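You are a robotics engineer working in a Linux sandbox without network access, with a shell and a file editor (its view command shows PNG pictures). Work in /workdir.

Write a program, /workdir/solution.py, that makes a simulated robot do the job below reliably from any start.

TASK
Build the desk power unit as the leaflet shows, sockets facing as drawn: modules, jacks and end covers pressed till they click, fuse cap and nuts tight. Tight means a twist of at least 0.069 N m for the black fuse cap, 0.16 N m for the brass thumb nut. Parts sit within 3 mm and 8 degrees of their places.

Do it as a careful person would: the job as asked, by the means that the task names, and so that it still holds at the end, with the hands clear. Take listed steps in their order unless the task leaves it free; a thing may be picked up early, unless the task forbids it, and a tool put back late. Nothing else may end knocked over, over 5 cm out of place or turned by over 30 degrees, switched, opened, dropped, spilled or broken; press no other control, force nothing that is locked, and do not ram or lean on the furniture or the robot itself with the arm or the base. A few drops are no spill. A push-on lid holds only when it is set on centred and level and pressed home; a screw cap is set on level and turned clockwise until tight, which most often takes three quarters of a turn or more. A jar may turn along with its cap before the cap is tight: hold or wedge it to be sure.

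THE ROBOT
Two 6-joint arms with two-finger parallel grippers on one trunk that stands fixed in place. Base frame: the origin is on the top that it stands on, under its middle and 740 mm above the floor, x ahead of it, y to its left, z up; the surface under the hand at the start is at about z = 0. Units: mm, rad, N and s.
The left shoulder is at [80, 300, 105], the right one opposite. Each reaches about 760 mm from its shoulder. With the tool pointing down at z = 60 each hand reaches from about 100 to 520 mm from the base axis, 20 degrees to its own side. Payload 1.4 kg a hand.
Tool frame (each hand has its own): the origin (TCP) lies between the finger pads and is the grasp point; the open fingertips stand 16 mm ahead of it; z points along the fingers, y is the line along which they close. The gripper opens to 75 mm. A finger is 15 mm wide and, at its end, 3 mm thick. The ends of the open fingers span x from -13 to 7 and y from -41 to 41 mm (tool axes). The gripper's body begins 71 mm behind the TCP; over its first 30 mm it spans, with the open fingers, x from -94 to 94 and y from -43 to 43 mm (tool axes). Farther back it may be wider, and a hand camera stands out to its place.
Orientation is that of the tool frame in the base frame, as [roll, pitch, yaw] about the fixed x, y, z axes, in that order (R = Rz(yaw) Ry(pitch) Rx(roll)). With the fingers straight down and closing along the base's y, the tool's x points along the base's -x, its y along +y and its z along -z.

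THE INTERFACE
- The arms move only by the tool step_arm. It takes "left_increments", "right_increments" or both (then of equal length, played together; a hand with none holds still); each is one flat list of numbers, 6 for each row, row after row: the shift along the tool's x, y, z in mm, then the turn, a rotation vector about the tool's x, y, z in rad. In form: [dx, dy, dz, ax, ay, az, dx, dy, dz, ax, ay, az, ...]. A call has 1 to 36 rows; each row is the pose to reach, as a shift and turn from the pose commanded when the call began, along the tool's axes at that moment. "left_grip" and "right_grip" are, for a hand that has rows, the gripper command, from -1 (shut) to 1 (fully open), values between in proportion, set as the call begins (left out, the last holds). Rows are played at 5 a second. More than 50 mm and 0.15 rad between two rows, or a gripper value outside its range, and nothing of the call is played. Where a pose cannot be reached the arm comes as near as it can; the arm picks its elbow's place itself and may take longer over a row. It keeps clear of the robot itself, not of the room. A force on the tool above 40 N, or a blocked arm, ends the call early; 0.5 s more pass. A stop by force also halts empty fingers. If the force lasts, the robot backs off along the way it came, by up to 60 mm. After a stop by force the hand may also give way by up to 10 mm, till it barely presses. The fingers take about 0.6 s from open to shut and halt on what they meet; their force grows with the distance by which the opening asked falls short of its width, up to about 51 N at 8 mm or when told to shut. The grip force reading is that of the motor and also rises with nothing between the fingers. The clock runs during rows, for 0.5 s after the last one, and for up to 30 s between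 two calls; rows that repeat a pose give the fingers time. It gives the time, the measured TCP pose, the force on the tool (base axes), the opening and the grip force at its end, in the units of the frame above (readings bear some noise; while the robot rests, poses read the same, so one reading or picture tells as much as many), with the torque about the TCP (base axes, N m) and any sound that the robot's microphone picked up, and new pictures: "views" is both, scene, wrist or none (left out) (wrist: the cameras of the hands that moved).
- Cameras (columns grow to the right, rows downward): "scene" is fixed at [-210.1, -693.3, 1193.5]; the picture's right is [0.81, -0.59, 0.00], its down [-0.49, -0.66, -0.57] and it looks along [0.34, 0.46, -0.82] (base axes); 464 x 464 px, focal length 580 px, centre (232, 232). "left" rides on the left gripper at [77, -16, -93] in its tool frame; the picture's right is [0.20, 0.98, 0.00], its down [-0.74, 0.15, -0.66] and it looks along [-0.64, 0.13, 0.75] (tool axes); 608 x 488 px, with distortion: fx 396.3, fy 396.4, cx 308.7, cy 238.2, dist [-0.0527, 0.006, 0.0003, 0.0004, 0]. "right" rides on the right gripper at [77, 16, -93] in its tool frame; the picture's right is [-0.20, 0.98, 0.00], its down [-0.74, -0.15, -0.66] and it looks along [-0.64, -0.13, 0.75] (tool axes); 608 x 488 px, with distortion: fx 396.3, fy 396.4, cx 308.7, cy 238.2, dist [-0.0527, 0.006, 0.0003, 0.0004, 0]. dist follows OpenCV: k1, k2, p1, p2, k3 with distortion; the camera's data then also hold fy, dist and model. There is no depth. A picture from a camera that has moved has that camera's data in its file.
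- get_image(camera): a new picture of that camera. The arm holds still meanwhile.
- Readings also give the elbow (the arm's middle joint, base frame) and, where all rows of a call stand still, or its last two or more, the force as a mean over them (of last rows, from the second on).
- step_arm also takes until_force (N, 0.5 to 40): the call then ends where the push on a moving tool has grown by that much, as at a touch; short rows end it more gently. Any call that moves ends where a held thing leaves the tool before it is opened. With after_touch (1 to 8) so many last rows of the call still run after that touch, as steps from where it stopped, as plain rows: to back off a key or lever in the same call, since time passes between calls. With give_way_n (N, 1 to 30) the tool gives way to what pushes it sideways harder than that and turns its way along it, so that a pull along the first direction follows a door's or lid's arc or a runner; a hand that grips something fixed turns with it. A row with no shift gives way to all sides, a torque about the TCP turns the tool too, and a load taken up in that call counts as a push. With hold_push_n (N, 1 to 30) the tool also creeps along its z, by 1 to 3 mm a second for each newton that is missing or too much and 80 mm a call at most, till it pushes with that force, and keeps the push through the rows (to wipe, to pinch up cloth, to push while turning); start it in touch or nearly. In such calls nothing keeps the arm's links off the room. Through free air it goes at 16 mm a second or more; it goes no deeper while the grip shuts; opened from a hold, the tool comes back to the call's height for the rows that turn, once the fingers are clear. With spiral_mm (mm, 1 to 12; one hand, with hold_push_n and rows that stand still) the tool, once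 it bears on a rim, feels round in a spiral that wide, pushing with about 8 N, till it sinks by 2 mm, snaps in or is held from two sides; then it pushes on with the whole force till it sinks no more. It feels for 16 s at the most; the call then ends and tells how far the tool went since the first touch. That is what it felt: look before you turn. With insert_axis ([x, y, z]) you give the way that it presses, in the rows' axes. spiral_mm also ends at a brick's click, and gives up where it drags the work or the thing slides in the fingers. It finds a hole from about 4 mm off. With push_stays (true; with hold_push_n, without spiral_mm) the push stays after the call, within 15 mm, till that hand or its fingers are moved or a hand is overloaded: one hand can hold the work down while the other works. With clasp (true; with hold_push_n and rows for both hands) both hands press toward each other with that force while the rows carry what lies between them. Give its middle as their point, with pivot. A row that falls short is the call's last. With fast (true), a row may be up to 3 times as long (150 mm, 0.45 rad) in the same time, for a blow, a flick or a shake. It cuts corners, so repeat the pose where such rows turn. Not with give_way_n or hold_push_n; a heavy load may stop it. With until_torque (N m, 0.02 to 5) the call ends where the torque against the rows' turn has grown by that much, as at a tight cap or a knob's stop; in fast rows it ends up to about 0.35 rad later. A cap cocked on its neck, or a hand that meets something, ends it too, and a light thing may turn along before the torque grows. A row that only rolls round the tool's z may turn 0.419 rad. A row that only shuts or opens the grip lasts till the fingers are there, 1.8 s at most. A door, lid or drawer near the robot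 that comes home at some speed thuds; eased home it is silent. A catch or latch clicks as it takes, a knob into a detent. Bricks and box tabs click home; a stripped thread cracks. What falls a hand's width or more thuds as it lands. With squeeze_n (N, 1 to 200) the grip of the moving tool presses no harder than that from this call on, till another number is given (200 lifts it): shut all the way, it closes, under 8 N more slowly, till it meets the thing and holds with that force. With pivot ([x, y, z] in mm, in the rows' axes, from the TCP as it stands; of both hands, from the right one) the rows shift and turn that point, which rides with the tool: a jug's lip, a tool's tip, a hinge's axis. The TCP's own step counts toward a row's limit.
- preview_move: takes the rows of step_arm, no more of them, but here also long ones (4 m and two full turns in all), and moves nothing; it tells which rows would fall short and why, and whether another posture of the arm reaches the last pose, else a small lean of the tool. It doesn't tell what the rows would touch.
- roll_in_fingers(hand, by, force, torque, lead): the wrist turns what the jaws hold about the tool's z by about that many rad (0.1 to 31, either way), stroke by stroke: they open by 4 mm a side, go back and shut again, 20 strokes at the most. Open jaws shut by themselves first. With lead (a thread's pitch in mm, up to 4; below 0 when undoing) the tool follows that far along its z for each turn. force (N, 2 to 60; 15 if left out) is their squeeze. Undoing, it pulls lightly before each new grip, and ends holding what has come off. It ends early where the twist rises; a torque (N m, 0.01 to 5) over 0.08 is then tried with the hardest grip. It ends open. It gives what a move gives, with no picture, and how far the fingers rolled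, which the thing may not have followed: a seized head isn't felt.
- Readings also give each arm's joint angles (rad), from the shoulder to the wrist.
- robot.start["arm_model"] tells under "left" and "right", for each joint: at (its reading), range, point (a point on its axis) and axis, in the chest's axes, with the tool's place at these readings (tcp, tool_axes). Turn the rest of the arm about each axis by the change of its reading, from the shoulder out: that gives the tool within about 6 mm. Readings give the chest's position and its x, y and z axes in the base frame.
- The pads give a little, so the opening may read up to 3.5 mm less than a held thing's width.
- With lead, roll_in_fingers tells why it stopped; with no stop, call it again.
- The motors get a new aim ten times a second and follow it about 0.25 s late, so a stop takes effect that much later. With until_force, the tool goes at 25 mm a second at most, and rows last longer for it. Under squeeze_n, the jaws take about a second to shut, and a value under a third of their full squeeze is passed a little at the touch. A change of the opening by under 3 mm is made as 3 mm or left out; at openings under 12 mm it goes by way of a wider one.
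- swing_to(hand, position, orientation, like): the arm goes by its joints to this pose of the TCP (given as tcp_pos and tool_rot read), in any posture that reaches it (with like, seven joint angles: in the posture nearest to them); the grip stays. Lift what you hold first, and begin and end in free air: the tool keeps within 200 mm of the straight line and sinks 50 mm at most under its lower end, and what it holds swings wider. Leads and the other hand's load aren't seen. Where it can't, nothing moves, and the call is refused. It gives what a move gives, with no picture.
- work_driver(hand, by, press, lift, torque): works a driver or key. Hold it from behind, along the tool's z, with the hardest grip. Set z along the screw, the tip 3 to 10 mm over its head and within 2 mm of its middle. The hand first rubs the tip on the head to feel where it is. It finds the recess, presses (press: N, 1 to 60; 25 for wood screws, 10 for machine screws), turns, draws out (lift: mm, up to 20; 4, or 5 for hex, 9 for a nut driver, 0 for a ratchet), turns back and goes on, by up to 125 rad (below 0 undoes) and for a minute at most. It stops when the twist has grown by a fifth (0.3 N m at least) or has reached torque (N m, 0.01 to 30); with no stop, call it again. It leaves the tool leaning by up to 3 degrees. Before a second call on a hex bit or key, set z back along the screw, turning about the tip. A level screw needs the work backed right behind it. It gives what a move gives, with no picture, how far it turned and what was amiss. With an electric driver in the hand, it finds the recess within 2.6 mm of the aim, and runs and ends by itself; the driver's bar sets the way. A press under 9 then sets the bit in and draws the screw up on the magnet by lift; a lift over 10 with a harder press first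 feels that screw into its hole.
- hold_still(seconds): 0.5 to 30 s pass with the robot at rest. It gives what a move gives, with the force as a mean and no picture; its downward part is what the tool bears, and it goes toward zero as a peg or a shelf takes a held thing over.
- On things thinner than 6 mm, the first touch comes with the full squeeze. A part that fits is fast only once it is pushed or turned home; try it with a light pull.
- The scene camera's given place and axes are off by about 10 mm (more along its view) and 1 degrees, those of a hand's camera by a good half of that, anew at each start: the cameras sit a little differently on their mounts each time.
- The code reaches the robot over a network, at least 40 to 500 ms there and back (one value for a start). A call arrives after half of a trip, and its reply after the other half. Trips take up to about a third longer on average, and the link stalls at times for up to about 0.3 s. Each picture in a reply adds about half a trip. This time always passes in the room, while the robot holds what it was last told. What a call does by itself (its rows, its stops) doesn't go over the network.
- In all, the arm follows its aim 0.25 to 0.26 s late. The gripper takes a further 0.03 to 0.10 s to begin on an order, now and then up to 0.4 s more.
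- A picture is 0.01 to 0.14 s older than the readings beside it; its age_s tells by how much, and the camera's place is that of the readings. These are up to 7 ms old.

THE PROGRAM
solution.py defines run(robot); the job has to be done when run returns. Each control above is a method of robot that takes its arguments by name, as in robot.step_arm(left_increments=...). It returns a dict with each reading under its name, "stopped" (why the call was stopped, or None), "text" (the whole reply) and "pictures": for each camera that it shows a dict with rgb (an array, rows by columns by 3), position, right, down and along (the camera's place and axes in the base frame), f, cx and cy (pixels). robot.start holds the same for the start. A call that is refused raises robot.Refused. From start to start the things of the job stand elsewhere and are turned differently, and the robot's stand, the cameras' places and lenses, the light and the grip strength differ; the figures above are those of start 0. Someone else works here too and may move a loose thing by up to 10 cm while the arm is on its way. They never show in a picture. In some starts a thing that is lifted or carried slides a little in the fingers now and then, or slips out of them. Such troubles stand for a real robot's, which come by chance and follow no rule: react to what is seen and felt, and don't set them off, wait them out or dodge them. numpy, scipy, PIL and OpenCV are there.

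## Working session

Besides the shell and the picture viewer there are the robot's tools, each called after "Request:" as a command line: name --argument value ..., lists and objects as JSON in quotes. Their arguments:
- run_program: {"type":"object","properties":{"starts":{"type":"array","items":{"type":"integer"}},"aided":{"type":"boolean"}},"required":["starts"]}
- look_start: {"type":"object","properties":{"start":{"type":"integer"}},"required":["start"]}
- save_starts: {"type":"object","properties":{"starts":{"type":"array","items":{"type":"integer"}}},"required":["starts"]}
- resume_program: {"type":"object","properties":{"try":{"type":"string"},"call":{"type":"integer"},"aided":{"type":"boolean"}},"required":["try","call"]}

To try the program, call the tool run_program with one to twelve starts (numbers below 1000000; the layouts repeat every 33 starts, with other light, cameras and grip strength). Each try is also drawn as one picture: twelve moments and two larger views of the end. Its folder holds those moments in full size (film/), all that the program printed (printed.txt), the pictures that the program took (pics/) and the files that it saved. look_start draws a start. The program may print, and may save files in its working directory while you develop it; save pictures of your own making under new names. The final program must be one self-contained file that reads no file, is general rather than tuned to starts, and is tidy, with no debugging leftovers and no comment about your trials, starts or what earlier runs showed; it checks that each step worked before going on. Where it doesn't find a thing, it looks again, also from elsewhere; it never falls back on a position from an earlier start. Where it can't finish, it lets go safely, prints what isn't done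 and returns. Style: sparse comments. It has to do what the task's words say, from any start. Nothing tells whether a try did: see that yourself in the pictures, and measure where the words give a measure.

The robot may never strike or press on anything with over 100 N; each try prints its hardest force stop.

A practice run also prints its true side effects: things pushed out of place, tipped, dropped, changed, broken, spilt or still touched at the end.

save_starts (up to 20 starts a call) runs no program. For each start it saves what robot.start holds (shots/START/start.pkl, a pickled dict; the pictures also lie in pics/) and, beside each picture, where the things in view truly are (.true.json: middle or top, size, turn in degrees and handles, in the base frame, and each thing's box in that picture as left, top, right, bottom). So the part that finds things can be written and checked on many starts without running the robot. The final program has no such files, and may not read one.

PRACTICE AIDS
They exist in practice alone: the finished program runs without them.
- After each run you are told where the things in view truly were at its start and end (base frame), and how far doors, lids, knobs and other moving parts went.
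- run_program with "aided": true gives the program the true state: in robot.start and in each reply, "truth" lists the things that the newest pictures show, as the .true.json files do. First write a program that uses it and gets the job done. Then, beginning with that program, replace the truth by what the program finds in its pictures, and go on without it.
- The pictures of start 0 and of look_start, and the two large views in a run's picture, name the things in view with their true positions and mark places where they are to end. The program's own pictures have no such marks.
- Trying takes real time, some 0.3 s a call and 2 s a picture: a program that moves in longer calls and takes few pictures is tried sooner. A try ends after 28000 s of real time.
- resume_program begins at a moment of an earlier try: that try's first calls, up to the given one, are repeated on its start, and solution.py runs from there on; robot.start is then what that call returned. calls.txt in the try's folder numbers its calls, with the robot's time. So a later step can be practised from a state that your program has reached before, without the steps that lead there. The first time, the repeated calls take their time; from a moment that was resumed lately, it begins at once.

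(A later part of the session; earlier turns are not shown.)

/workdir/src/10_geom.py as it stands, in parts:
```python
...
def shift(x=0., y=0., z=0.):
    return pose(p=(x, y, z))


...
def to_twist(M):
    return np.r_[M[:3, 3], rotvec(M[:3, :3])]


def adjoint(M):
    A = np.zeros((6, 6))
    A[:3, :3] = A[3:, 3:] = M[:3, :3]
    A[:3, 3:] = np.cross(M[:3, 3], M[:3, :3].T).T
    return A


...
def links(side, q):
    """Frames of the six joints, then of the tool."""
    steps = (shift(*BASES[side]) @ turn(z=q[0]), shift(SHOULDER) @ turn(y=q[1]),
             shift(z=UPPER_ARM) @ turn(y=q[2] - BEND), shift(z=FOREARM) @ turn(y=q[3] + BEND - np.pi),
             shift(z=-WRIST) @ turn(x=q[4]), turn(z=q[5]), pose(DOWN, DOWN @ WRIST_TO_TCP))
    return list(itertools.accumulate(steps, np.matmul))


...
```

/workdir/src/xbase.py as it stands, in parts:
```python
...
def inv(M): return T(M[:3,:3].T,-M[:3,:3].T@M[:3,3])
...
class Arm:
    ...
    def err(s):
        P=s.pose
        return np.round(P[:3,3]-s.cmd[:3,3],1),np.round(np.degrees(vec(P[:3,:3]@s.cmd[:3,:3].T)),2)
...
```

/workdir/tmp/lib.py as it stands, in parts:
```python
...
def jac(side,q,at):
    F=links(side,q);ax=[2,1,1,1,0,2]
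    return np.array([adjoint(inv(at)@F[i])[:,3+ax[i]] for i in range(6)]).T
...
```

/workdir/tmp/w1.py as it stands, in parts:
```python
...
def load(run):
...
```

View /workdir/tmp/m.png

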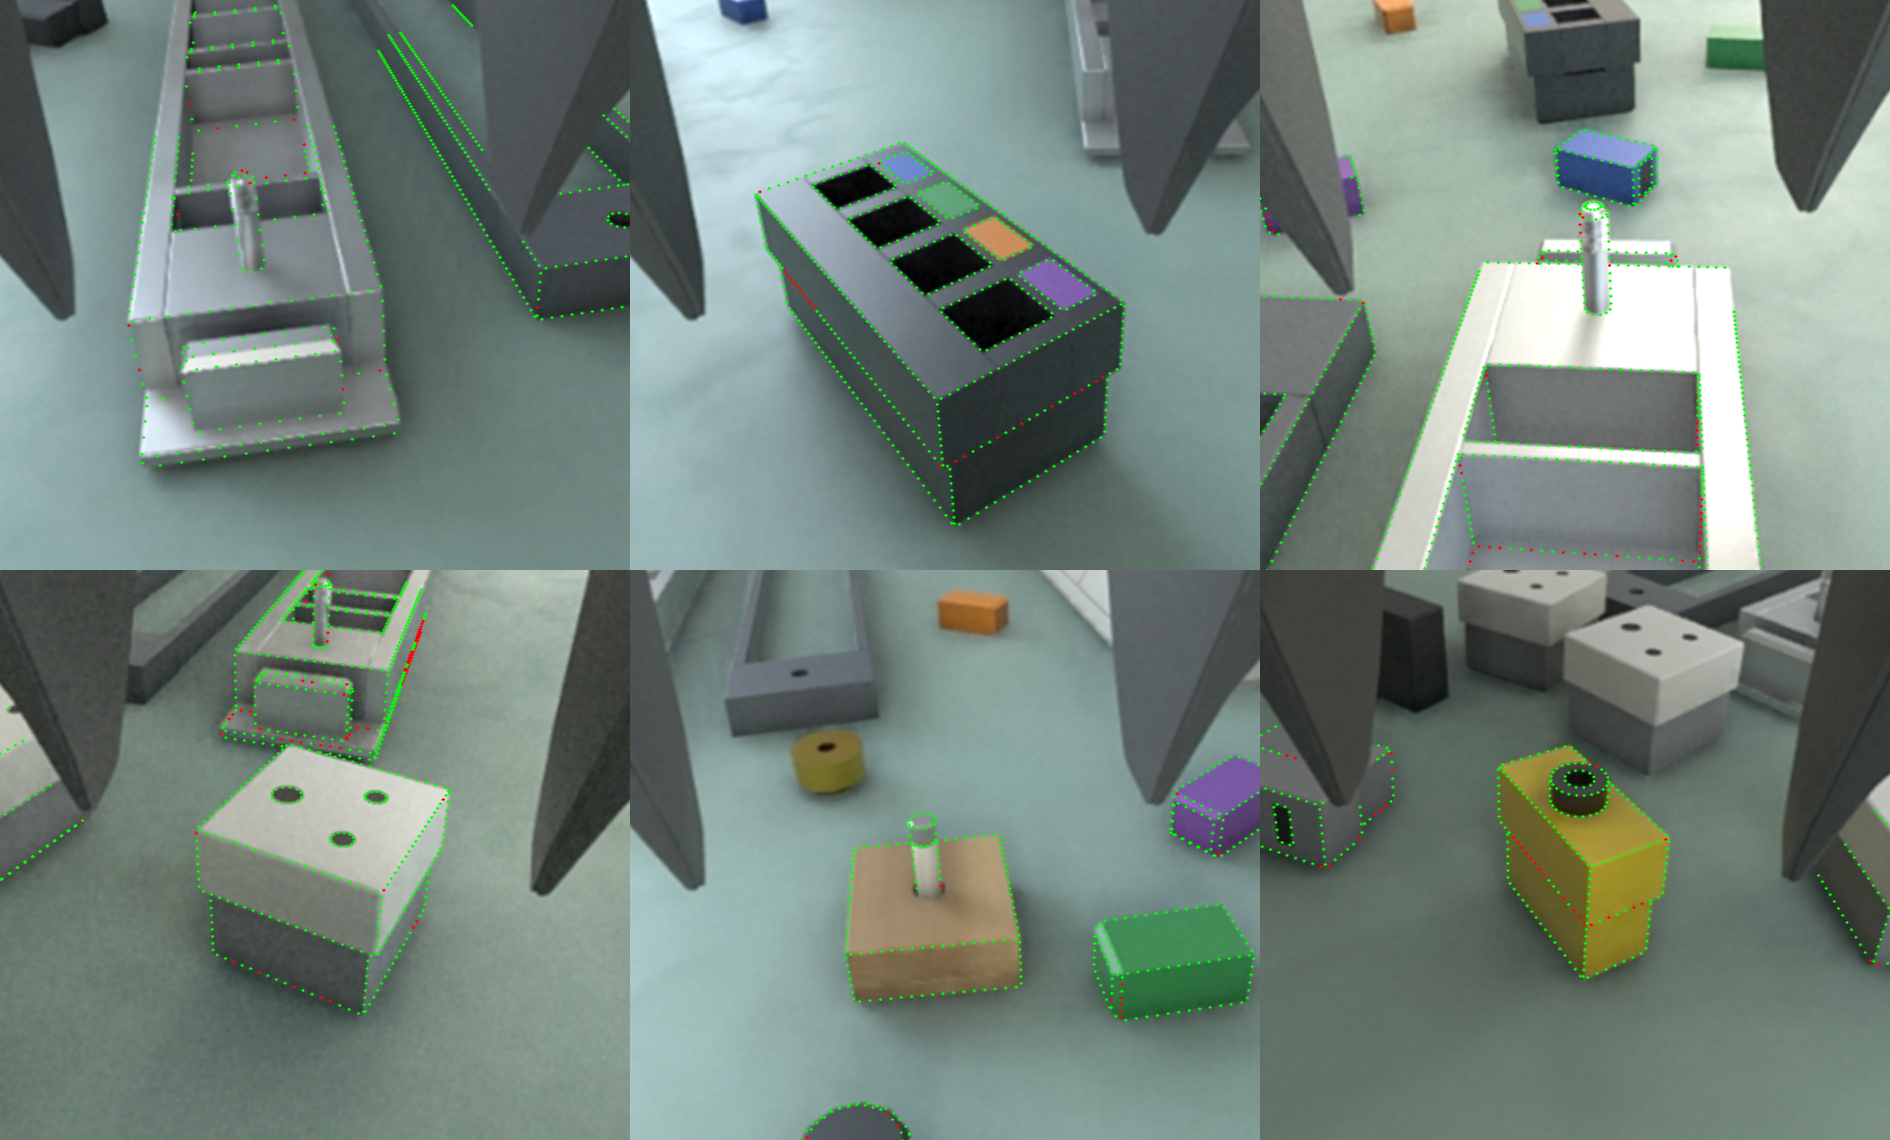

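```bash
cd /workdir && export OMP_NUM_THREADS=1 && cat > tmp/e1.py <<'EOF'
exec(open('tmp/lib.py').read())
E=pickle.load(open('tmp/err.pkl','rb'))
def grav(h,q):
    F=links(h,q);ax=[2,1,1,1,0,2]
    ms=[(1,(F[1]@[0,0,132,1])[:3],1.2),(2,(F[2]@[0,0,126,1])[:3],1.0),(3,F[3][:3,3],.45),(4,F[4][:3,3],.45),(5,(F[6]@[-44,0,-90,1])[:3],.7)]
    return np.array([sum(m*9.81*np.cross(p-F[j][:3,3],-UP)@F[j][:3,ax[j]] for k,p,m in ms if k>=j)/1000 for j in range(6)])
for run in('007_start0','007_start11','007_start17'):
  for h in('left','right'):
    R=[e for e in E if e[0]==run and e[1]==h and e[7]>.8]
    print(run,h,len(R))
    def feats(e,mode):
        _,_,i,q,pq,T,TT,g,H,mount=e
        J=jac(h,q,T);F=[J*.05]
        if 't' in mode:F.append(np.diag([3,3,3,.02,.02,.02]))
        if 'g' in mode:F.append((J*grav(h,q))[:,1:]*[.005,.005,.02,.02,.02])
        if 'b' in mode:F.append(J*np.sign(q-pq)*.01)
        if 's' in mode:F.append((J*np.tanh(grav(h,q)/.05))[:,3:]*.01)
        if 'B' in mode:F.append(adjoint(inv(T)@shift(*BASES[h]))*[3,3,3,.01,.01,.01])
        if 'q' in mode:F.append(J*(q-[0,.5,1.4,1.2,0,0])*.02)
        if 'c' in mode:F+=[J*np.sin(q)*.02,J*np.cos(q)*.02]
        return np.hstack(F)
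    for mode in('','t','tg','tb','ts','tB','tq','tc','tgb','tgbq','tgbsBqc'):
        X=[feats(e,mode) for e in R];Y=[to_twist(inv(e[5])@e[6]) for e in R]
        W=[]
        for e in R:
            A=adjoint(inv(e[9]));W.append(np.linalg.inv(np.linalg.inv(A.T@e[8]@A+np.eye(6)*1e-6)+np.diag([.5,.5,.5,.003,.003,.003])**2))
        w=np.ones(len(R))
        for it in range(8):
            H=np.eye(X[0].shape[1])+sum(k*x.T@m@x for k,x,m in zip(w,X,W));u=np.linalg.solve(H,sum(k*x.T@m@y for k,x,m,y in zip(w,X,W,Y)))
            r=np.array([y-x@u for x,y in zip(X,Y)]);c=np.array([a@m@a for a,m in zip(r,W)]);w=1/(1+c/max(20,3*np.median(c)))
        print(f'  {mode:8s} chi {np.median(c):6.1f}',1.48*np.median(np.abs(r),0)*[1,1,1,57,57,57], u[:6]*.05/DEG if mode in('','t') else u[12:] if len(mode)==2 else '', u[6:12]*[3,3,3,1.15,1.15,1.15] if mode=='t' else '')
    print('  raw mean',np.mean(Y,0)*[1,1,1,57,57,57],'sd',np.std(Y,0)*[1,1,1,57,57,57])
EOF
python3 tmp/e1.py
```

```text
007_start0 left 29
           chi   73.4 [4.26 1.95 1.83 0.36 0.39 0.27] [-0.73 -1.4   1.33 -1.75  0.76 -0.53] 
  t        chi   51.3 [2.48 2.71 1.34 0.4  0.41 0.25] [-0.57 -1.19  1.65 -2.3   0.68 -0.53] [ 2.16 -0.88 -3.43 -0.16 -0.08  0.18]
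  tg       chi   39.1 [2.09 2.08 0.99 0.41 0.24 0.26] [ 0.46  0.13  0.32  2.31 -0.  ] 
  tb       chi   52.0 [2.36 2.26 1.86 0.4  0.34 0.22] [-0.04  0.05 -0.09 -0.04 -0.2   0.01] 
  ts       chi   46.3 [2.59 2.53 1.59 0.47 0.27 0.27] [ 0.22  0.92 -0.  ] 
  tB       chi    4.7 [0.79 0.59 0.59 0.24 0.26 0.17] [-2.54 -0.12 -0.03 -0.01 -1.11 -0.01] 
  tq       chi   19.2 [1.31 1.57 1.02 0.36 0.24 0.27] [ 0.7   0.52 -0.37 -0.62 -0.85  0.08] 
  tc       chi   18.1 [0.99 1.36 0.75 0.39 0.24 0.43] [ 0.8   0.85 -0.6   0.86 -0.89  0.15 -0.08  1.05  0.42  1.19 -0.02  0.19] 
  tgb      chi   36.6 [2.17 2.02 1.01 0.41 0.23 0.27]  
  tgbq     chi   18.8 [1.37 1.25 0.94 0.4  0.33 0.33]  
  tgbsBqc  chi    3.1 [0.61 0.5  0.48 0.14 0.15 0.14]  
  raw mean [ 1.79 -0.88 -2.35 -0.05 -0.68  1.22] sd [2.72 2.64 1.29 1.82 1.18 0.65]
007_start0 right 36
           chi   18.4 [1.33 1.19 1.11 0.27 0.39 0.21] [ 0.16  0.21 -0.24  0.55  0.06  2.31] 
  t        chi   17.5 [1.36 1.33 1.09 0.21 0.37 0.21] [ 0.18  0.17 -0.53  0.84  0.04  1.99] [ 1.16 -0.23  1.23  0.15  0.13 -0.29]
  tg       chi   12.0 [1.35 1.17 1.09 0.26 0.31 0.19] [-0.13  0.66  0.23 -0.72 -0.  ] 
  tb       chi   13.3 [1.21 1.11 0.92 0.22 0.41 0.12] [-0.14  0.08  0.17 -0.   -0.14  0.11] 
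  ts       chi   13.1 [1.43 1.23 1.07 0.25 0.31 0.18] [ 0.19 -0.3  -0.  ] 
  tB       chi    3.6 [0.48 0.75 0.45 0.16 0.12 0.17] [ 1.05  0.63 -0.17  0.1  -1.5  -0.  ] 
  tq       chi    9.0 [0.52 0.85 0.71 0.29 0.38 0.27] [-0.42 -0.19  0.05 -0.22  0.29  0.  ] 
  tc       chi    9.1 [0.67 0.86 0.65 0.3  0.37 0.31] [-0.49 -0.13 -0.38 -0.38  0.24 -0.02 -0.05  0.34 -0.04  0.06 -0.27  0.2 ] 
  tgb      chi   10.5 [1.18 0.95 0.8  0.28 0.42 0.12]  
  tgbq     chi    9.7 [0.65 0.81 0.62 0.3  0.38 0.23]  
  tgbsBqc  chi    1.6 [0.44 0.4  0.31 0.11 0.04 0.08]  
  raw mean [ 1.02 -1.64  0.18  0.08  0.22 -2.41] sd [1.9  1.36 1.18 0.57 0.56 0.2 ]
007_start11 left 32
           chi   72.7 [5.06 2.42 1.99 0.52 0.51 0.33] [-0.27 -1.13  0.67 -1.01  1.4  -0.95] 
  t        chi   43.7 [3.59 2.04 1.04 0.31 0.51 0.29] [-0.3  -1.01  2.31 -2.89  1.39 -0.76] [ 0.69 -1.33 -8.45 -0.11  0.2   0.27]
  tg       chi   40.3 [3.02 1.63 1.21 0.22 0.16 0.21] [ 0.41  0.04  0.81  1.69 -0.  ] 
  tb       chi   49.6 [3.55 1.98 1.21 0.35 0.45 0.28] [-0.1  -0.07 -0.09 -0.05 -0.16 -0.08] 
  ts       chi   43.5 [3.56 1.97 1.17 0.31 0.31 0.28] [ 0.44  0.65 -0.  ] 
  tB       chi    3.7 [0.52 0.59 0.43 0.19 0.21 0.25] [-2.04 -0.45 -0.35 -0.08  0.72 -0.03] 
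  tq       chi   23.4 [1.36 1.69 0.67 0.24 0.28 0.72] [ 0.71  0.33 -0.52 -0.73 -0.57  0.06] 
  tc       chi   19.5 [1.27 1.24 0.7  0.26 0.25 0.66] [ 0.75  0.81 -1.21  0.91 -0.66  0.04 -0.31  1.59  0.67  1.51  0.95  0.28] 
  tgb      chi   40.1 [2.91 1.47 1.08 0.25 0.2  0.19]  
  tgbq     chi   18.4 [1.24 1.27 0.7  0.27 0.24 0.71]  
  tgbsBqc  chi    1.7 [0.34 0.25 0.37 0.12 0.12 0.1 ]  
  raw mean [ 1.29 -0.33 -2.96 -0.14 -0.09  1.41] sd [3.96 2.   1.16 1.56 1.67 0.61]
007_start11 right 33
           chi   39.0 [3.03 1.17 2.39 0.78 0.25 0.21] [-0.26 -0.25  0.38 -0.07  0.32 -1.96] 
  t        chi   24.1 [1.16 1.56 1.98 0.41 0.25 0.2 ] [-0.34 -0.19  1.16 -0.97  0.42 -1.7 ] [ 0.68  0.73 -4.46  0.51 -0.05  0.19]
  tg       chi   19.2 [1.16 1.36 1.37 0.33 0.21 0.23] [ 0.37  0.53  0.6   1.03 -0.  ] 
  tb       chi   17.6 [1.24 1.36 1.72 0.4  0.2  0.2 ] [-0.2  -0.01 -0.23 -0.04 -0.08  0.17] 
  ts       chi   20.5 [1.17 1.22 1.99 0.42 0.23 0.22] [ 0.42  0.38 -0.  ] 
  tB       chi    5.3 [0.72 0.63 0.69 0.14 0.12 0.2 ] [-0.44 -1.1  -0.63 -0.42 -1.7  -0.02] 
  tq       chi   17.0 [0.89 1.23 1.6  0.38 0.26 0.22] [ 0.2   0.42 -0.28 -0.82 -0.47  0.1 ] 
  tc       chi   17.7 [0.74 1.05 1.94 0.34 0.23 0.2 ] [ 0.24  0.57 -1.15  0.68 -0.52  0.15 -0.01  0.53  0.28  1.4   1.03  0.01] 
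  tgb      chi   15.6 [1.29 0.96 1.22 0.34 0.22 0.14]  
  tgbq     chi   15.5 [0.65 0.85 1.4  0.31 0.23 0.16]  
  tgbsBqc  chi    1.7 [0.36 0.33 0.31 0.13 0.11 0.09]  
  raw mean [ 1.9   1.69 -0.72  0.47 -0.03  2.17] sd [1.9  1.58 1.84 0.49 0.46 0.25]
007_start17 left 17
           chi  133.4 [5.62 2.79 2.63 0.78 0.44 0.27] [-0.47 -2.91  3.26 -3.59  1.45  1.31] 
  t        chi   87.6 [4.18 2.76 2.81 0.54 0.41 0.2 ] [-0.42 -2.7   4.14 -4.66  1.34  1.13] [ 1.08 -1.21 -5.71 -0.34  0.13 -0.04]
  tg       chi   46.0 [4.48 1.38 1.34 0.37 0.38 0.12] [ 0.94  1.07  0.26  3.72 -0.  ] 
  tb       chi   99.8 [2.6  2.07 2.66 0.59 0.29 0.36] [ 0.6   0.43  0.12  0.25 -0.24  0.56] 
  ts       chi   91.5 [4.11 2.37 3.06 0.51 0.36 0.24] [ 0.42  1.62 -0.  ] 
  tB       chi    4.3 [0.88 0.38 0.57 0.07 0.16 0.13] [-4.93  0.13  0.16  0.   -1.11 -0.03] 
  tq       chi   19.7 [1.29 0.96 1.   0.4  0.27 0.76] [ 1.38  1.13 -0.72 -1.08 -1.46  0.12] 
  tc       chi   23.2 [1.07 0.86 0.91 0.39 0.26 0.7 ] [ 1.48  1.01  0.02 -0.13 -1.43  0.14 -0.61 -0.53  0.77  1.19  0.68  0.25] 
  tgb      chi   58.2 [2.41 1.81 0.7  0.47 0.32 0.29]  
  tgbq     chi   16.8 [1.33 1.16 0.8  0.34 0.23 0.75]  
  tgbsBqc  chi    2.1 [0.68 0.37 0.23 0.1  0.11 0.13]  
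  raw mean [ 1.65 -2.05 -3.95 -0.95 -0.16 -0.43] sd [5.44 1.97 1.61 3.01 2.08 1.1 ]
007_start17 right 24
           chi  175.3 [5.69 4.55 2.58 0.84 0.31 0.33] [-0.36 -2.66  2.9  -3.44  1.67  0.19] 
  t        chi  133.0 [3.51 4.22 2.79 0.65 0.36 0.34] [-0.46 -2.62  3.22 -3.83  1.68  0.19] [ 2.48  1.33 -2.38  0.25 -0.08 -0.18]
  tg       chi   90.6 [3.72 3.02 1.68 0.47 0.41 0.27] [ 1.    0.96  0.85  3.22 -0.  ] 
  tb       chi  121.2 [3.16 3.89 3.17 0.65 0.41 0.35] [-0.03  0.11 -0.29 -0.43 -0.66 -0.12] 
  ts       chi  125.7 [3.19 4.32 3.14 0.78 0.47 0.38] [ 0.44  0.89 -0.  ] 
  tB       chi    7.2 [1.01 0.72 0.34 0.24 0.23 0.23] [-4.8  -0.03 -0.7  -0.35 -0.08 -0.05] 
  tq       chi   33.0 [1.55 1.97 1.18 0.37 0.36 0.67] [ 1.47  0.7  -1.14 -0.82 -1.18  0.16] 
  tc       chi   34.3 [1.6  1.89 1.3  0.37 0.37 0.75] [ 1.57  1.02 -0.34 -0.47 -1.2   0.23  0.11  0.47  1.14  0.76 -0.11  0.03] 
  tgb      chi   91.6 [3.99 2.93 1.54 0.56 0.4  0.29]  
  tgbq     chi   29.0 [0.83 1.78 1.01 0.42 0.37 0.47]  
  tgbsBqc  chi    2.8 [0.54 0.45 0.29 0.21 0.19 0.13]  
  raw mean [ 1.36  1.77 -3.72 -0.42 -0.51 -0.24] sd [5.28 3.58 3.68 3.36 2.26 1.15]
```

```bash
cd /workdir && export OMP_NUM_THREADS=1 && cat > tmp/e2.py <<'EOF'
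exec(open('tmp/lib.py').read())
E=pickle.load(open('tmp/err.pkl','rb'))
def grav(h,q):
    F=links(h,q);ax=[2,1,1,1,0,2]
    ms=[(1,(F[1]@[0,0,132,1])[:3],1.2),(2,(F[2]@[0,0,126,1])[:3],1.0),(3,F[3][:3,3],.45),(4,F[4][:3,3],.45),(5,(F[6]@[-44,0,-90,1])[:3],.7)]
    return np.array([sum(m*9.81*np.cross(p-F[j][:3,3],-UP)@F[j][:3,ax[j]] for k,p,m in ms if k>=j)/1000 for j in range(6)])
def blocks(e):
    _,h,i,q,pq,T,TT,g,H,mount=e
    J=jac(h,q,T);Jr=J*np.array([0,0,0,1,1,1])[:,None];Jt=J-Jr
    AB=adjoint(inv(T)@shift(*BASES[h]));AT=adjoint(inv(T)@shift(*T[:3,3]))
    F=links(h,q)
    L=np.array([adjoint(inv(T)@F[i])[:,a] for i,a in((0,0),(0,1),(1,2),(2,2),(3,2))]).T
    return dict(j=(J*DEG,3),r=(Jr*DEG,3),p=(Jt*DEG,1),t=(np.eye(6)[:,:3],2),w=(np.eye(6)[:,3:]*DEG,.5),B=(AB[:,:3],8),R=(AB[:,3:5]*DEG,.5),W=(AT[:,3:]*DEG,2),
      g=((J*grav(h,q))[:,1:5]*DEG,np.array([.3,.3,1,1])),b=(J*np.sign(q-pq)*DEG,.3),L=(L,2),q=(J*(q-[0,.5,1.4,1.2,0,0])*DEG,.7),c=(np.c_[J*np.sin(q),J*np.cos(q)]*DEG,.7),d=(np.c_[J*np.sin(2*q),J*np.cos(2*q)]*DEG,.4),s=((J*np.tanh(grav(h,q)/.05))[:,3:5]*DEG,.5))
for mode in sys.argv[1:]:
  print(mode)
  for run in('007_start0','007_start11','007_start17'):
    for h in('left','right'):
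        R=[e for e in E if e[0]==run and e[1]==h and e[7]>.8]
        BL=[blocks(e) for e in R]
        X=[np.hstack([b[m][0]*b[m][1] for m in mode]) for b in BL];Y=[to_twist(inv(e[5])@e[6]) for e in R]
        W=[]
        for e in R:
            A=adjoint(inv(e[9]));W.append(np.linalg.inv(np.linalg.inv(A.T@e[8]@A+np.eye(6)*1e-6)+np.diag([.5,.5,.5,.003,.003,.003])**2))
        w=np.ones(len(R))
        for it in range(8):
            H=np.eye(X[0].shape[1])+sum(k*x.T@m@x for k,x,m in zip(w,X,W));u=np.linalg.solve(H,sum(k*x.T@m@y for k,x,m,y in zip(w,X,W,Y)))
            r=np.array([y-x@u for x,y in zip(X,Y)]);c=np.array([a@m@a for a,m in zip(r,W)]);w=1/(1+c/max(20,3*np.median(c)))
        s='';k=0
        for m in mode:
            n=BL[0][m][0].shape[1];s+=f' {m}'+np.array2string(u[k:k+n]*BL[0][m][1],precision=1 if m not in 'gb' else 2);k+=n
        print(f'  chi {np.median(c):5.1f} {np.mean(np.minimum(c,50)):5.1f}',np.round(1.48*np.median(np.abs(r),0)*[1,1,1,57,57,57],1),s if len(mode)<6 else '')
EOF
python3 tmp/e2.py jB jBR jBW rpB jBg jBgb jBgt jBgbtwRL
```

```text
jB
  chi  27.6  29.5 [2.8 1.  1.2 0.4 0.3 0.2]  j[-0.5 -0.2  0.4 -2.4  0.7 -0.8] B[-7.6  0.9  2.5]
  chi  14.6  18.4 [1.6 0.8 1.  0.3 0.3 0.2]  j[-0.  -0.2 -0.1  0.9  0.1  2.5] B[ 2.5  1.5 -1.5]
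  chi  26.9  27.1 [2.4 1.5 1.  0.3 0.4 0.2]  j[-0.6 -0.1 -0.5 -1.2  1.5 -0.7] B[-7.6 -1.4 -0.6]
  chi  32.6  35.2 [2.  1.2 2.3 0.9 0.2 0.2]  j[-0.3  0.4  0.2 -0.8  0.4 -2. ] B[-3.  -2.7  3.3]
  chi  18.3  20.1 [1.4 1.2 1.  0.5 0.5 0.2]  j[-0.5 -0.1 -0.  -3.6  1.5  1.4] B[-15.6   0.8   2.2]
  chi  16.6  18.9 [1.8 1.5 0.9 0.4 0.2 0.2]  j[-0.8 -0.2 -0.6 -3.   1.5  0.6] B[-15.3   0.   -0.3]
jBR
  chi  23.3  26.2 [2.6 1.2 1.4 0.3 0.3 0.2]  j[-0.4  0.5  0.4 -2.5  0.5 -0.8] B[-8.2  1.2  2.5] R[ 0.  -0.7]
  chi  12.6  12.6 [1.5 0.7 0.7 0.2 0.4 0.2]  j[-0.   0.6  0.1  0.7  0.1  2.4] B[ 2.2  1.4 -1. ] R[ 0.  -0.8]
  chi  25.3  25.9 [2.3 1.5 1.  0.3 0.3 0.2]  j[-0.5 -0.4 -0.5 -1.2  1.4 -0.7] B[-7.4 -1.4 -0.6] R[0.1 0.3]
  chi  17.6  21.2 [1.8 1.2 0.8 0.6 0.2 0.2]  j[-0.4  0.7  0.2 -0.7  1.  -1.9] B[-2.8 -3.   2.2] R[-0.4 -0.8]
  chi  13.2  17.2 [1.3 1.  0.7 0.4 0.2 0.2]  j[-0.5  0.6  0.  -3.7  1.5  1.4] B[-16.    0.9   2.5] R[ 0.1 -0.7]
  chi  14.9  17.9 [1.7 1.6 0.9 0.3 0.2 0.2]  j[-0.8 -0.1 -0.5 -3.   1.7  0.6] B[-15.4   0.1  -0.2] R[-0.2 -0.1]
jBW
  chi  23.5  27.3 [3.  1.3 1.4 0.3 0.3 0.2]  j[-0.4  0.1  0.1 -1.9  0.5 -0.7] B[-7.2  0.9  2.5] W[ 0.  -0.6 -0.1]
  chi  15.3  15.4 [1.7 0.9 1.3 0.2 0.3 0.2]  j[-0.1  0.  -0.1  1.1  0.2  2.3] B[ 3.   1.5 -0.7] W[-0.1 -0.5  0.2]
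  chi  24.3  25.4 [2.3 1.1 1.1 0.5 0.3 0.2]  j[-0.4 -0.2 -0.3 -1.4  1.3 -0.3] B[-7.4 -1.7 -0. ] W[ 0.2  0.2 -0.6]
  chi  28.0  28.6 [1.9 1.2 1.9 0.5 0.2 0.2]  j[-0.5  0.7  0.1 -0.6  1.2 -1.9] B[-2.3 -3.2  4.5] W[-0.5 -1.   0. ]
  chi  15.0  18.0 [1.5 0.9 0.7 0.3 0.3 0.2]  j[-0.5  0.2 -0.2 -3.3  1.4  1.4] B[-15.2   1.    3.4] W[ 0.1 -0.5  0. ]
  chi  14.4  17.2 [1.9 1.4 0.9 0.4 0.2 0.2]  j[-0.9 -0.  -0.6 -2.9  1.9  0.3] B[-15.2   0.1   0.6] W[-0.3 -0.4  0.5]
rpB
  chi  23.4  28.0 [2.9 1.2 1.5 0.2 0.3 0.2]  r[ 0.1 -0.7 -0.7 -0.7  0.7 -1.3] p[-0.3  0.  -0.1 -1.5  0.2 -0. ] B[-6.6  1.3  1.3]
  chi  15.4  18.2 [1.7 1.  1.1 0.3 0.3 0.2]  r[-0.1  0.2  0.2  0.2  0.   2.6] p[-0.  -0.2  0.   0.8  0.2  2.2] B[ 2.7  1.4 -1. ]
  chi  22.2  22.5 [2.5 0.4 1.  0.2 0.5 0.2]  r[-0.2 -0.6 -0.6 -0.6  1.4 -1.1] p[-0.5  0.  -0.3 -1.2  1.4  0.6] B[-7.1 -1.5  0.6]
  chi  26.6  28.6 [1.9 0.8 1.8 0.3 0.2 0.2]  r[-1.6 -0.1 -0.1 -0.1  0.4 -0.6] p[-0.3  0.7  0.1 -0.4  1.2 -3.2] B[-1.4 -4.1  4.1]
  chi  13.3  16.5 [1.4 0.5 0.9 0.2 0.5 0.2]  r[ 0.3 -1.2 -1.2 -1.2  1.5  0.5] p[-0.5  0.2 -0.5 -3.   1.5  2.3] B[-15.    1.    1.6]
  chi  11.3  15.4 [1.9 0.7 1.  0.4 0.2 0.2]  r[-1.2 -1.3 -1.3 -1.3  1.5  1. ] p[-0.7  0.  -0.6 -2.8  1.6 -0.6] B[-14.5  -0.4   1. ]
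jBg
  chi  20.3  22.1 [1.9 0.9 0.9 0.4 0.4 0.2]  j[-0.4 -0.8 -1.5 -2.4  0.7 -0.8] B[-7.   0.1  2.5] g[0.04 0.41 0.28 2.28]
  chi  10.9  13.1 [0.9 0.7 0.7 0.3 0.5 0.2]  j[-0.  -0.3 -0.1  0.6  0.1  2.5] B[ 3.1  1.9 -0.2] g[0.   0.08 0.94 1.03]
  chi  14.3  15.2 [1.4 1.5 0.5 0.3 0.2 0.2]  j[-0.5 -0.5 -1.8 -1.1  1.4 -0.7] B[-6.6 -1.1 -0.7] g[0.03 0.27 0.66 2.59]
  chi  26.4  28.3 [1.1 1.1 1.5 0.9 0.4 0.2]  j[-0.2 -0.8 -0.6 -0.7  0.4 -2. ] B[-1.6 -1.8  2.2] g[0.08 0.23 0.73 1.64]
  chi  11.0  14.1 [0.7 1.1 0.7 0.4 0.3 0.2]  j[-0.5 -0.9 -0.8 -3.4  1.4  1.4] B[-14.3   0.5   1. ] g[0.06 0.17 0.51 1.64]
  chi  11.1  11.9 [1.  1.3 0.6 0.5 0.3 0.2]  j[-0.7 -0.9 -0.8 -3.4  1.6  0.6] B[-14.5  -0.1   1.2] g[0.06 0.18 0.55 1.36]
jBgb
  chi  19.1  22.0 [1.9 0.7 0.8 0.4 0.4 0.1]  j[-0.4 -0.7 -1.8 -2.5  0.7 -0.8] B[-7.1  0.1  2.8] g[0.03 0.48 0.23 2.25] b[-0.03  0.03 -0.01 -0.   -0.03  0.06]
  chi  10.6  12.4 [1.1 0.6 0.5 0.3 0.4 0.1]  j[-0.  -0.2 -0.7  0.6  0.   2.5] B[ 2.9  1.9 -0.2] g[-0.    0.19  0.82  0.65] b[-0.05  0.05  0.01 -0.   -0.11  0.05]
  chi  13.8  15.0 [1.4 1.6 0.5 0.3 0.2 0.2]  j[-0.5 -0.5 -1.6 -1.2  1.4 -0.7] B[-6.6 -1.1 -0.4] g[0.03 0.25 0.74 2.7 ] b[-0.01 -0.05 -0.04 -0.01  0.02  0.  ]
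  chi  21.9  25.3 [1.1 0.9 1.  0.8 0.4 0.1]  j[-0.2 -0.7 -1.3 -0.7  0.3 -2. ] B[-1.7 -1.6  2.2] g[0.07 0.36 0.69 1.86] b[-0.07  0.01 -0.12 -0.02 -0.03  0.08]
  chi  11.4  13.6 [0.8 1.  0.6 0.4 0.3 0.2]  j[-0.5 -0.9 -1.  -3.4  1.4  1.3] B[-14.2   0.5   1.2] g[0.05 0.22 0.49 1.7 ] b[ 0.03  0.05 -0.01  0.02  0.05  0.04]
  chi  10.2  10.7 [1.3 1.2 0.5 0.4 0.4 0.1]  j[-0.7 -0.8 -1.1 -3.5  1.6  0.5] B[-14.6  -0.1   1.7] g[0.04 0.24 0.49 1.45] b[-0.1   0.04 -0.    0.   -0.06  0.  ]
jBgt
  chi   6.0  10.6 [0.8 0.7 0.8 0.3 0.2 0.2]  j[-0.2 -0.6 -1.1 -2.1  0.7 -1. ] B[-6.9 -0.9  0.8] g[0.03 0.25 0.2  0.51] t[ 2.1 -0.7 -0.9]
  chi   6.8   9.4 [0.4 0.5 0.7 0.3 0.3 0.2]  j[-0.1 -0.4  0.5  0.3  0.   2.6] B[3.6 2.2 0.7] g[0.01 0.03 0.58 0.  ] t[ 1.2  0.3 -0.5]
  chi   4.5   6.2 [0.5 0.5 0.4 0.2 0.2 0.2]  j[-0.4 -0.5 -0.4 -1.5  1.4 -0.9] B[-6.3 -1.5  1.1] g[0.03 0.1  0.74 1.56] t[ 1.2 -1.3 -0.3]
  chi  22.9  24.8 [0.6 1.  1.4 0.9 0.3 0.2]  j[-0.2 -0.9 -0.2 -0.5  0.4 -2. ] B[-1.  -1.7 -1.6] g[0.09 0.13 0.28 0.37] t[ 0.5  0.6 -3.1]
  chi   9.7   9.4 [0.7 0.4 0.7 0.4 0.2 0.1]  j[-0.4 -0.9 -0.6 -3.4  1.4  1.2] B[-14.   -0.1   0.8] g[0.06 0.13 0.41 0.69] t[ 1.  -0.9 -0.5]
  chi   7.2   7.7 [0.8 0.6 0.6 0.4 0.2 0.2]  j[-0.7 -1.  -0.1 -3.5  1.6  0.6] B[-14.    0.1  -0.9] g[0.06 0.07 0.27 0.36] t[ 0.4  0.9 -2.6]
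jBgbtwRL
  chi   3.3   7.2 [0.8 0.5 0.5 0.2 0.2 0.1] 
  chi   1.8   2.3 [0.3 0.5 0.4 0.1 0.1 0.1] 
  chi   2.1   3.8 [0.4 0.3 0.4 0.1 0.1 0.1] 
  chi   2.1   3.5 [0.5 0.4 0.3 0.1 0.1 0.1] 
  chi   2.4   4.1 [0.6 0.5 0.2 0.1 0.1 0.1] 
  chi   3.1   3.7 [0.6 0.5 0.3 0.2 0.2 0.1] 
```

```bash
cd /workdir
cat tmp/ls.py tmp/mos.py tmp/crop.py; python3 - <<'EOF'
import pickle
for run in('007_start0','007_start11','007_start17'):
    L=pickle.load(open(f'/workdir/runs/{run}/log.pkl','rb'))
    print(run,[(i,e['tag'][:12]) for i,e in enumerate(L) if any(k in e['tag'] for k in('number','cover','switch','charger'))])
EOF
```

```text
import pickle,sys,cv2,os
d=sys.argv[1];o=sys.argv[2];os.makedirs(o,exist_ok=True)
L=pickle.load(open(d+'/log.pkl','rb'))
s=''
for i,e in enumerate(L):
    if e['tag']=='start': continue
    for h,p in e['r']['pictures'].items():
        cv2.imwrite(f'{o}/{i}.png',p['rgb'][...,::-1]);s+=f"{i}:{e['tag']}, "
print(s)
import sys,cv2,numpy as np,glob
# usage: mos.py out cols scale rot files...
out,cols,sc,rot=sys.argv[1],int(sys.argv[2]),float(sys.argv[3]),int(sys.argv[4])
ims=[]
for f in sys.argv[5:]:
    crop=None
    if ':' in f: f,c=f.split(':'); crop=list(map(int,c.split(',')))
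    im=cv2.imread(f)
    if crop: im=im[crop[1]:crop[3],crop[0]:crop[2]]
    if rot: im=im[::-1,::-1]
    im=cv2.resize(im,None,fx=sc,fy=sc,interpolation=cv2.INTER_CUBIC if sc>1 else cv2.INTER_AREA)
    cv2.putText(im,f.split('/')[-1][:-4],(3,14),0,0.5,(0,255,255),1)
    ims.append(im)
H=max(i.shape[0] for i in ims);W=max(i.shape[1] for i in ims)
ims=[np.pad(i,((0,H-i.shape[0]),(0,W-i.shape[1]),(0,0))) for i in ims]
while len(ims)%cols: ims.append(ims[0]*0)
cv2.imwrite(out,np.vstack([np.hstack(ims[i:i+cols]) for i in range(0,len(ims),cols)]))
import sys,cv2,numpy as np
ims=[]
for f in sys.argv[2:]:
    im=cv2.imread(f'tmp/{f}.png')[70:270,205:405][::-1,::-1]
    im=(255*(im/255.)**.65).astype(np.uint8)
    im=cv2.resize(im,None,fx=1.55,fy=1.55,interpolation=cv2.INTER_CUBIC)
    cv2.putText(im,f,(3,14),0,0.5,(0,255,255),1);ims.append(im)
c=int(sys.argv[1])
while len(ims)%c: ims.append(im*0)
cv2.imwrite('tmp/m.png',np.vstack([np.hstack(ims[i:i+c]) for i in range(0,len(ims),c)]))
007_start0 [(4, 'black switch'), (5, 'black switch'), (6, 'black switch'), (13, 'grey charger'), (14, 'grey charger'), (15, 'grey charger'), (16, 'cover1'), (17, 'cover1'), (18, 'cover1'), (44, 'blue number '), (45, 'blue number '), (46, 'blue number ')]
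007_start11 [(15, 'grey charger'), (16, 'grey charger'), (17, 'grey charger'), (21, 'cover1'), (22, 'cover1'), (23, 'cover1'), (49, 'blue number '), (50, 'blue number '), (51, 'blue number ')]
007_start17 [(11, 'grey charger'), (12, 'grey charger'), (14, 'grey charger'), (41, 'blue number '), (42, 'blue number '), (43, 'blue number ')]
```

```bash
cd /workdir && python3 tmp/crop.py 5 s0/44 s0/45 s11/49 s11/50 s17/41 s17/42 s17/43 s0/16 s0/17 s0/18 s11/21 s11/22 s0/4 s0/5 s0/6
```

```text
(no output)
```

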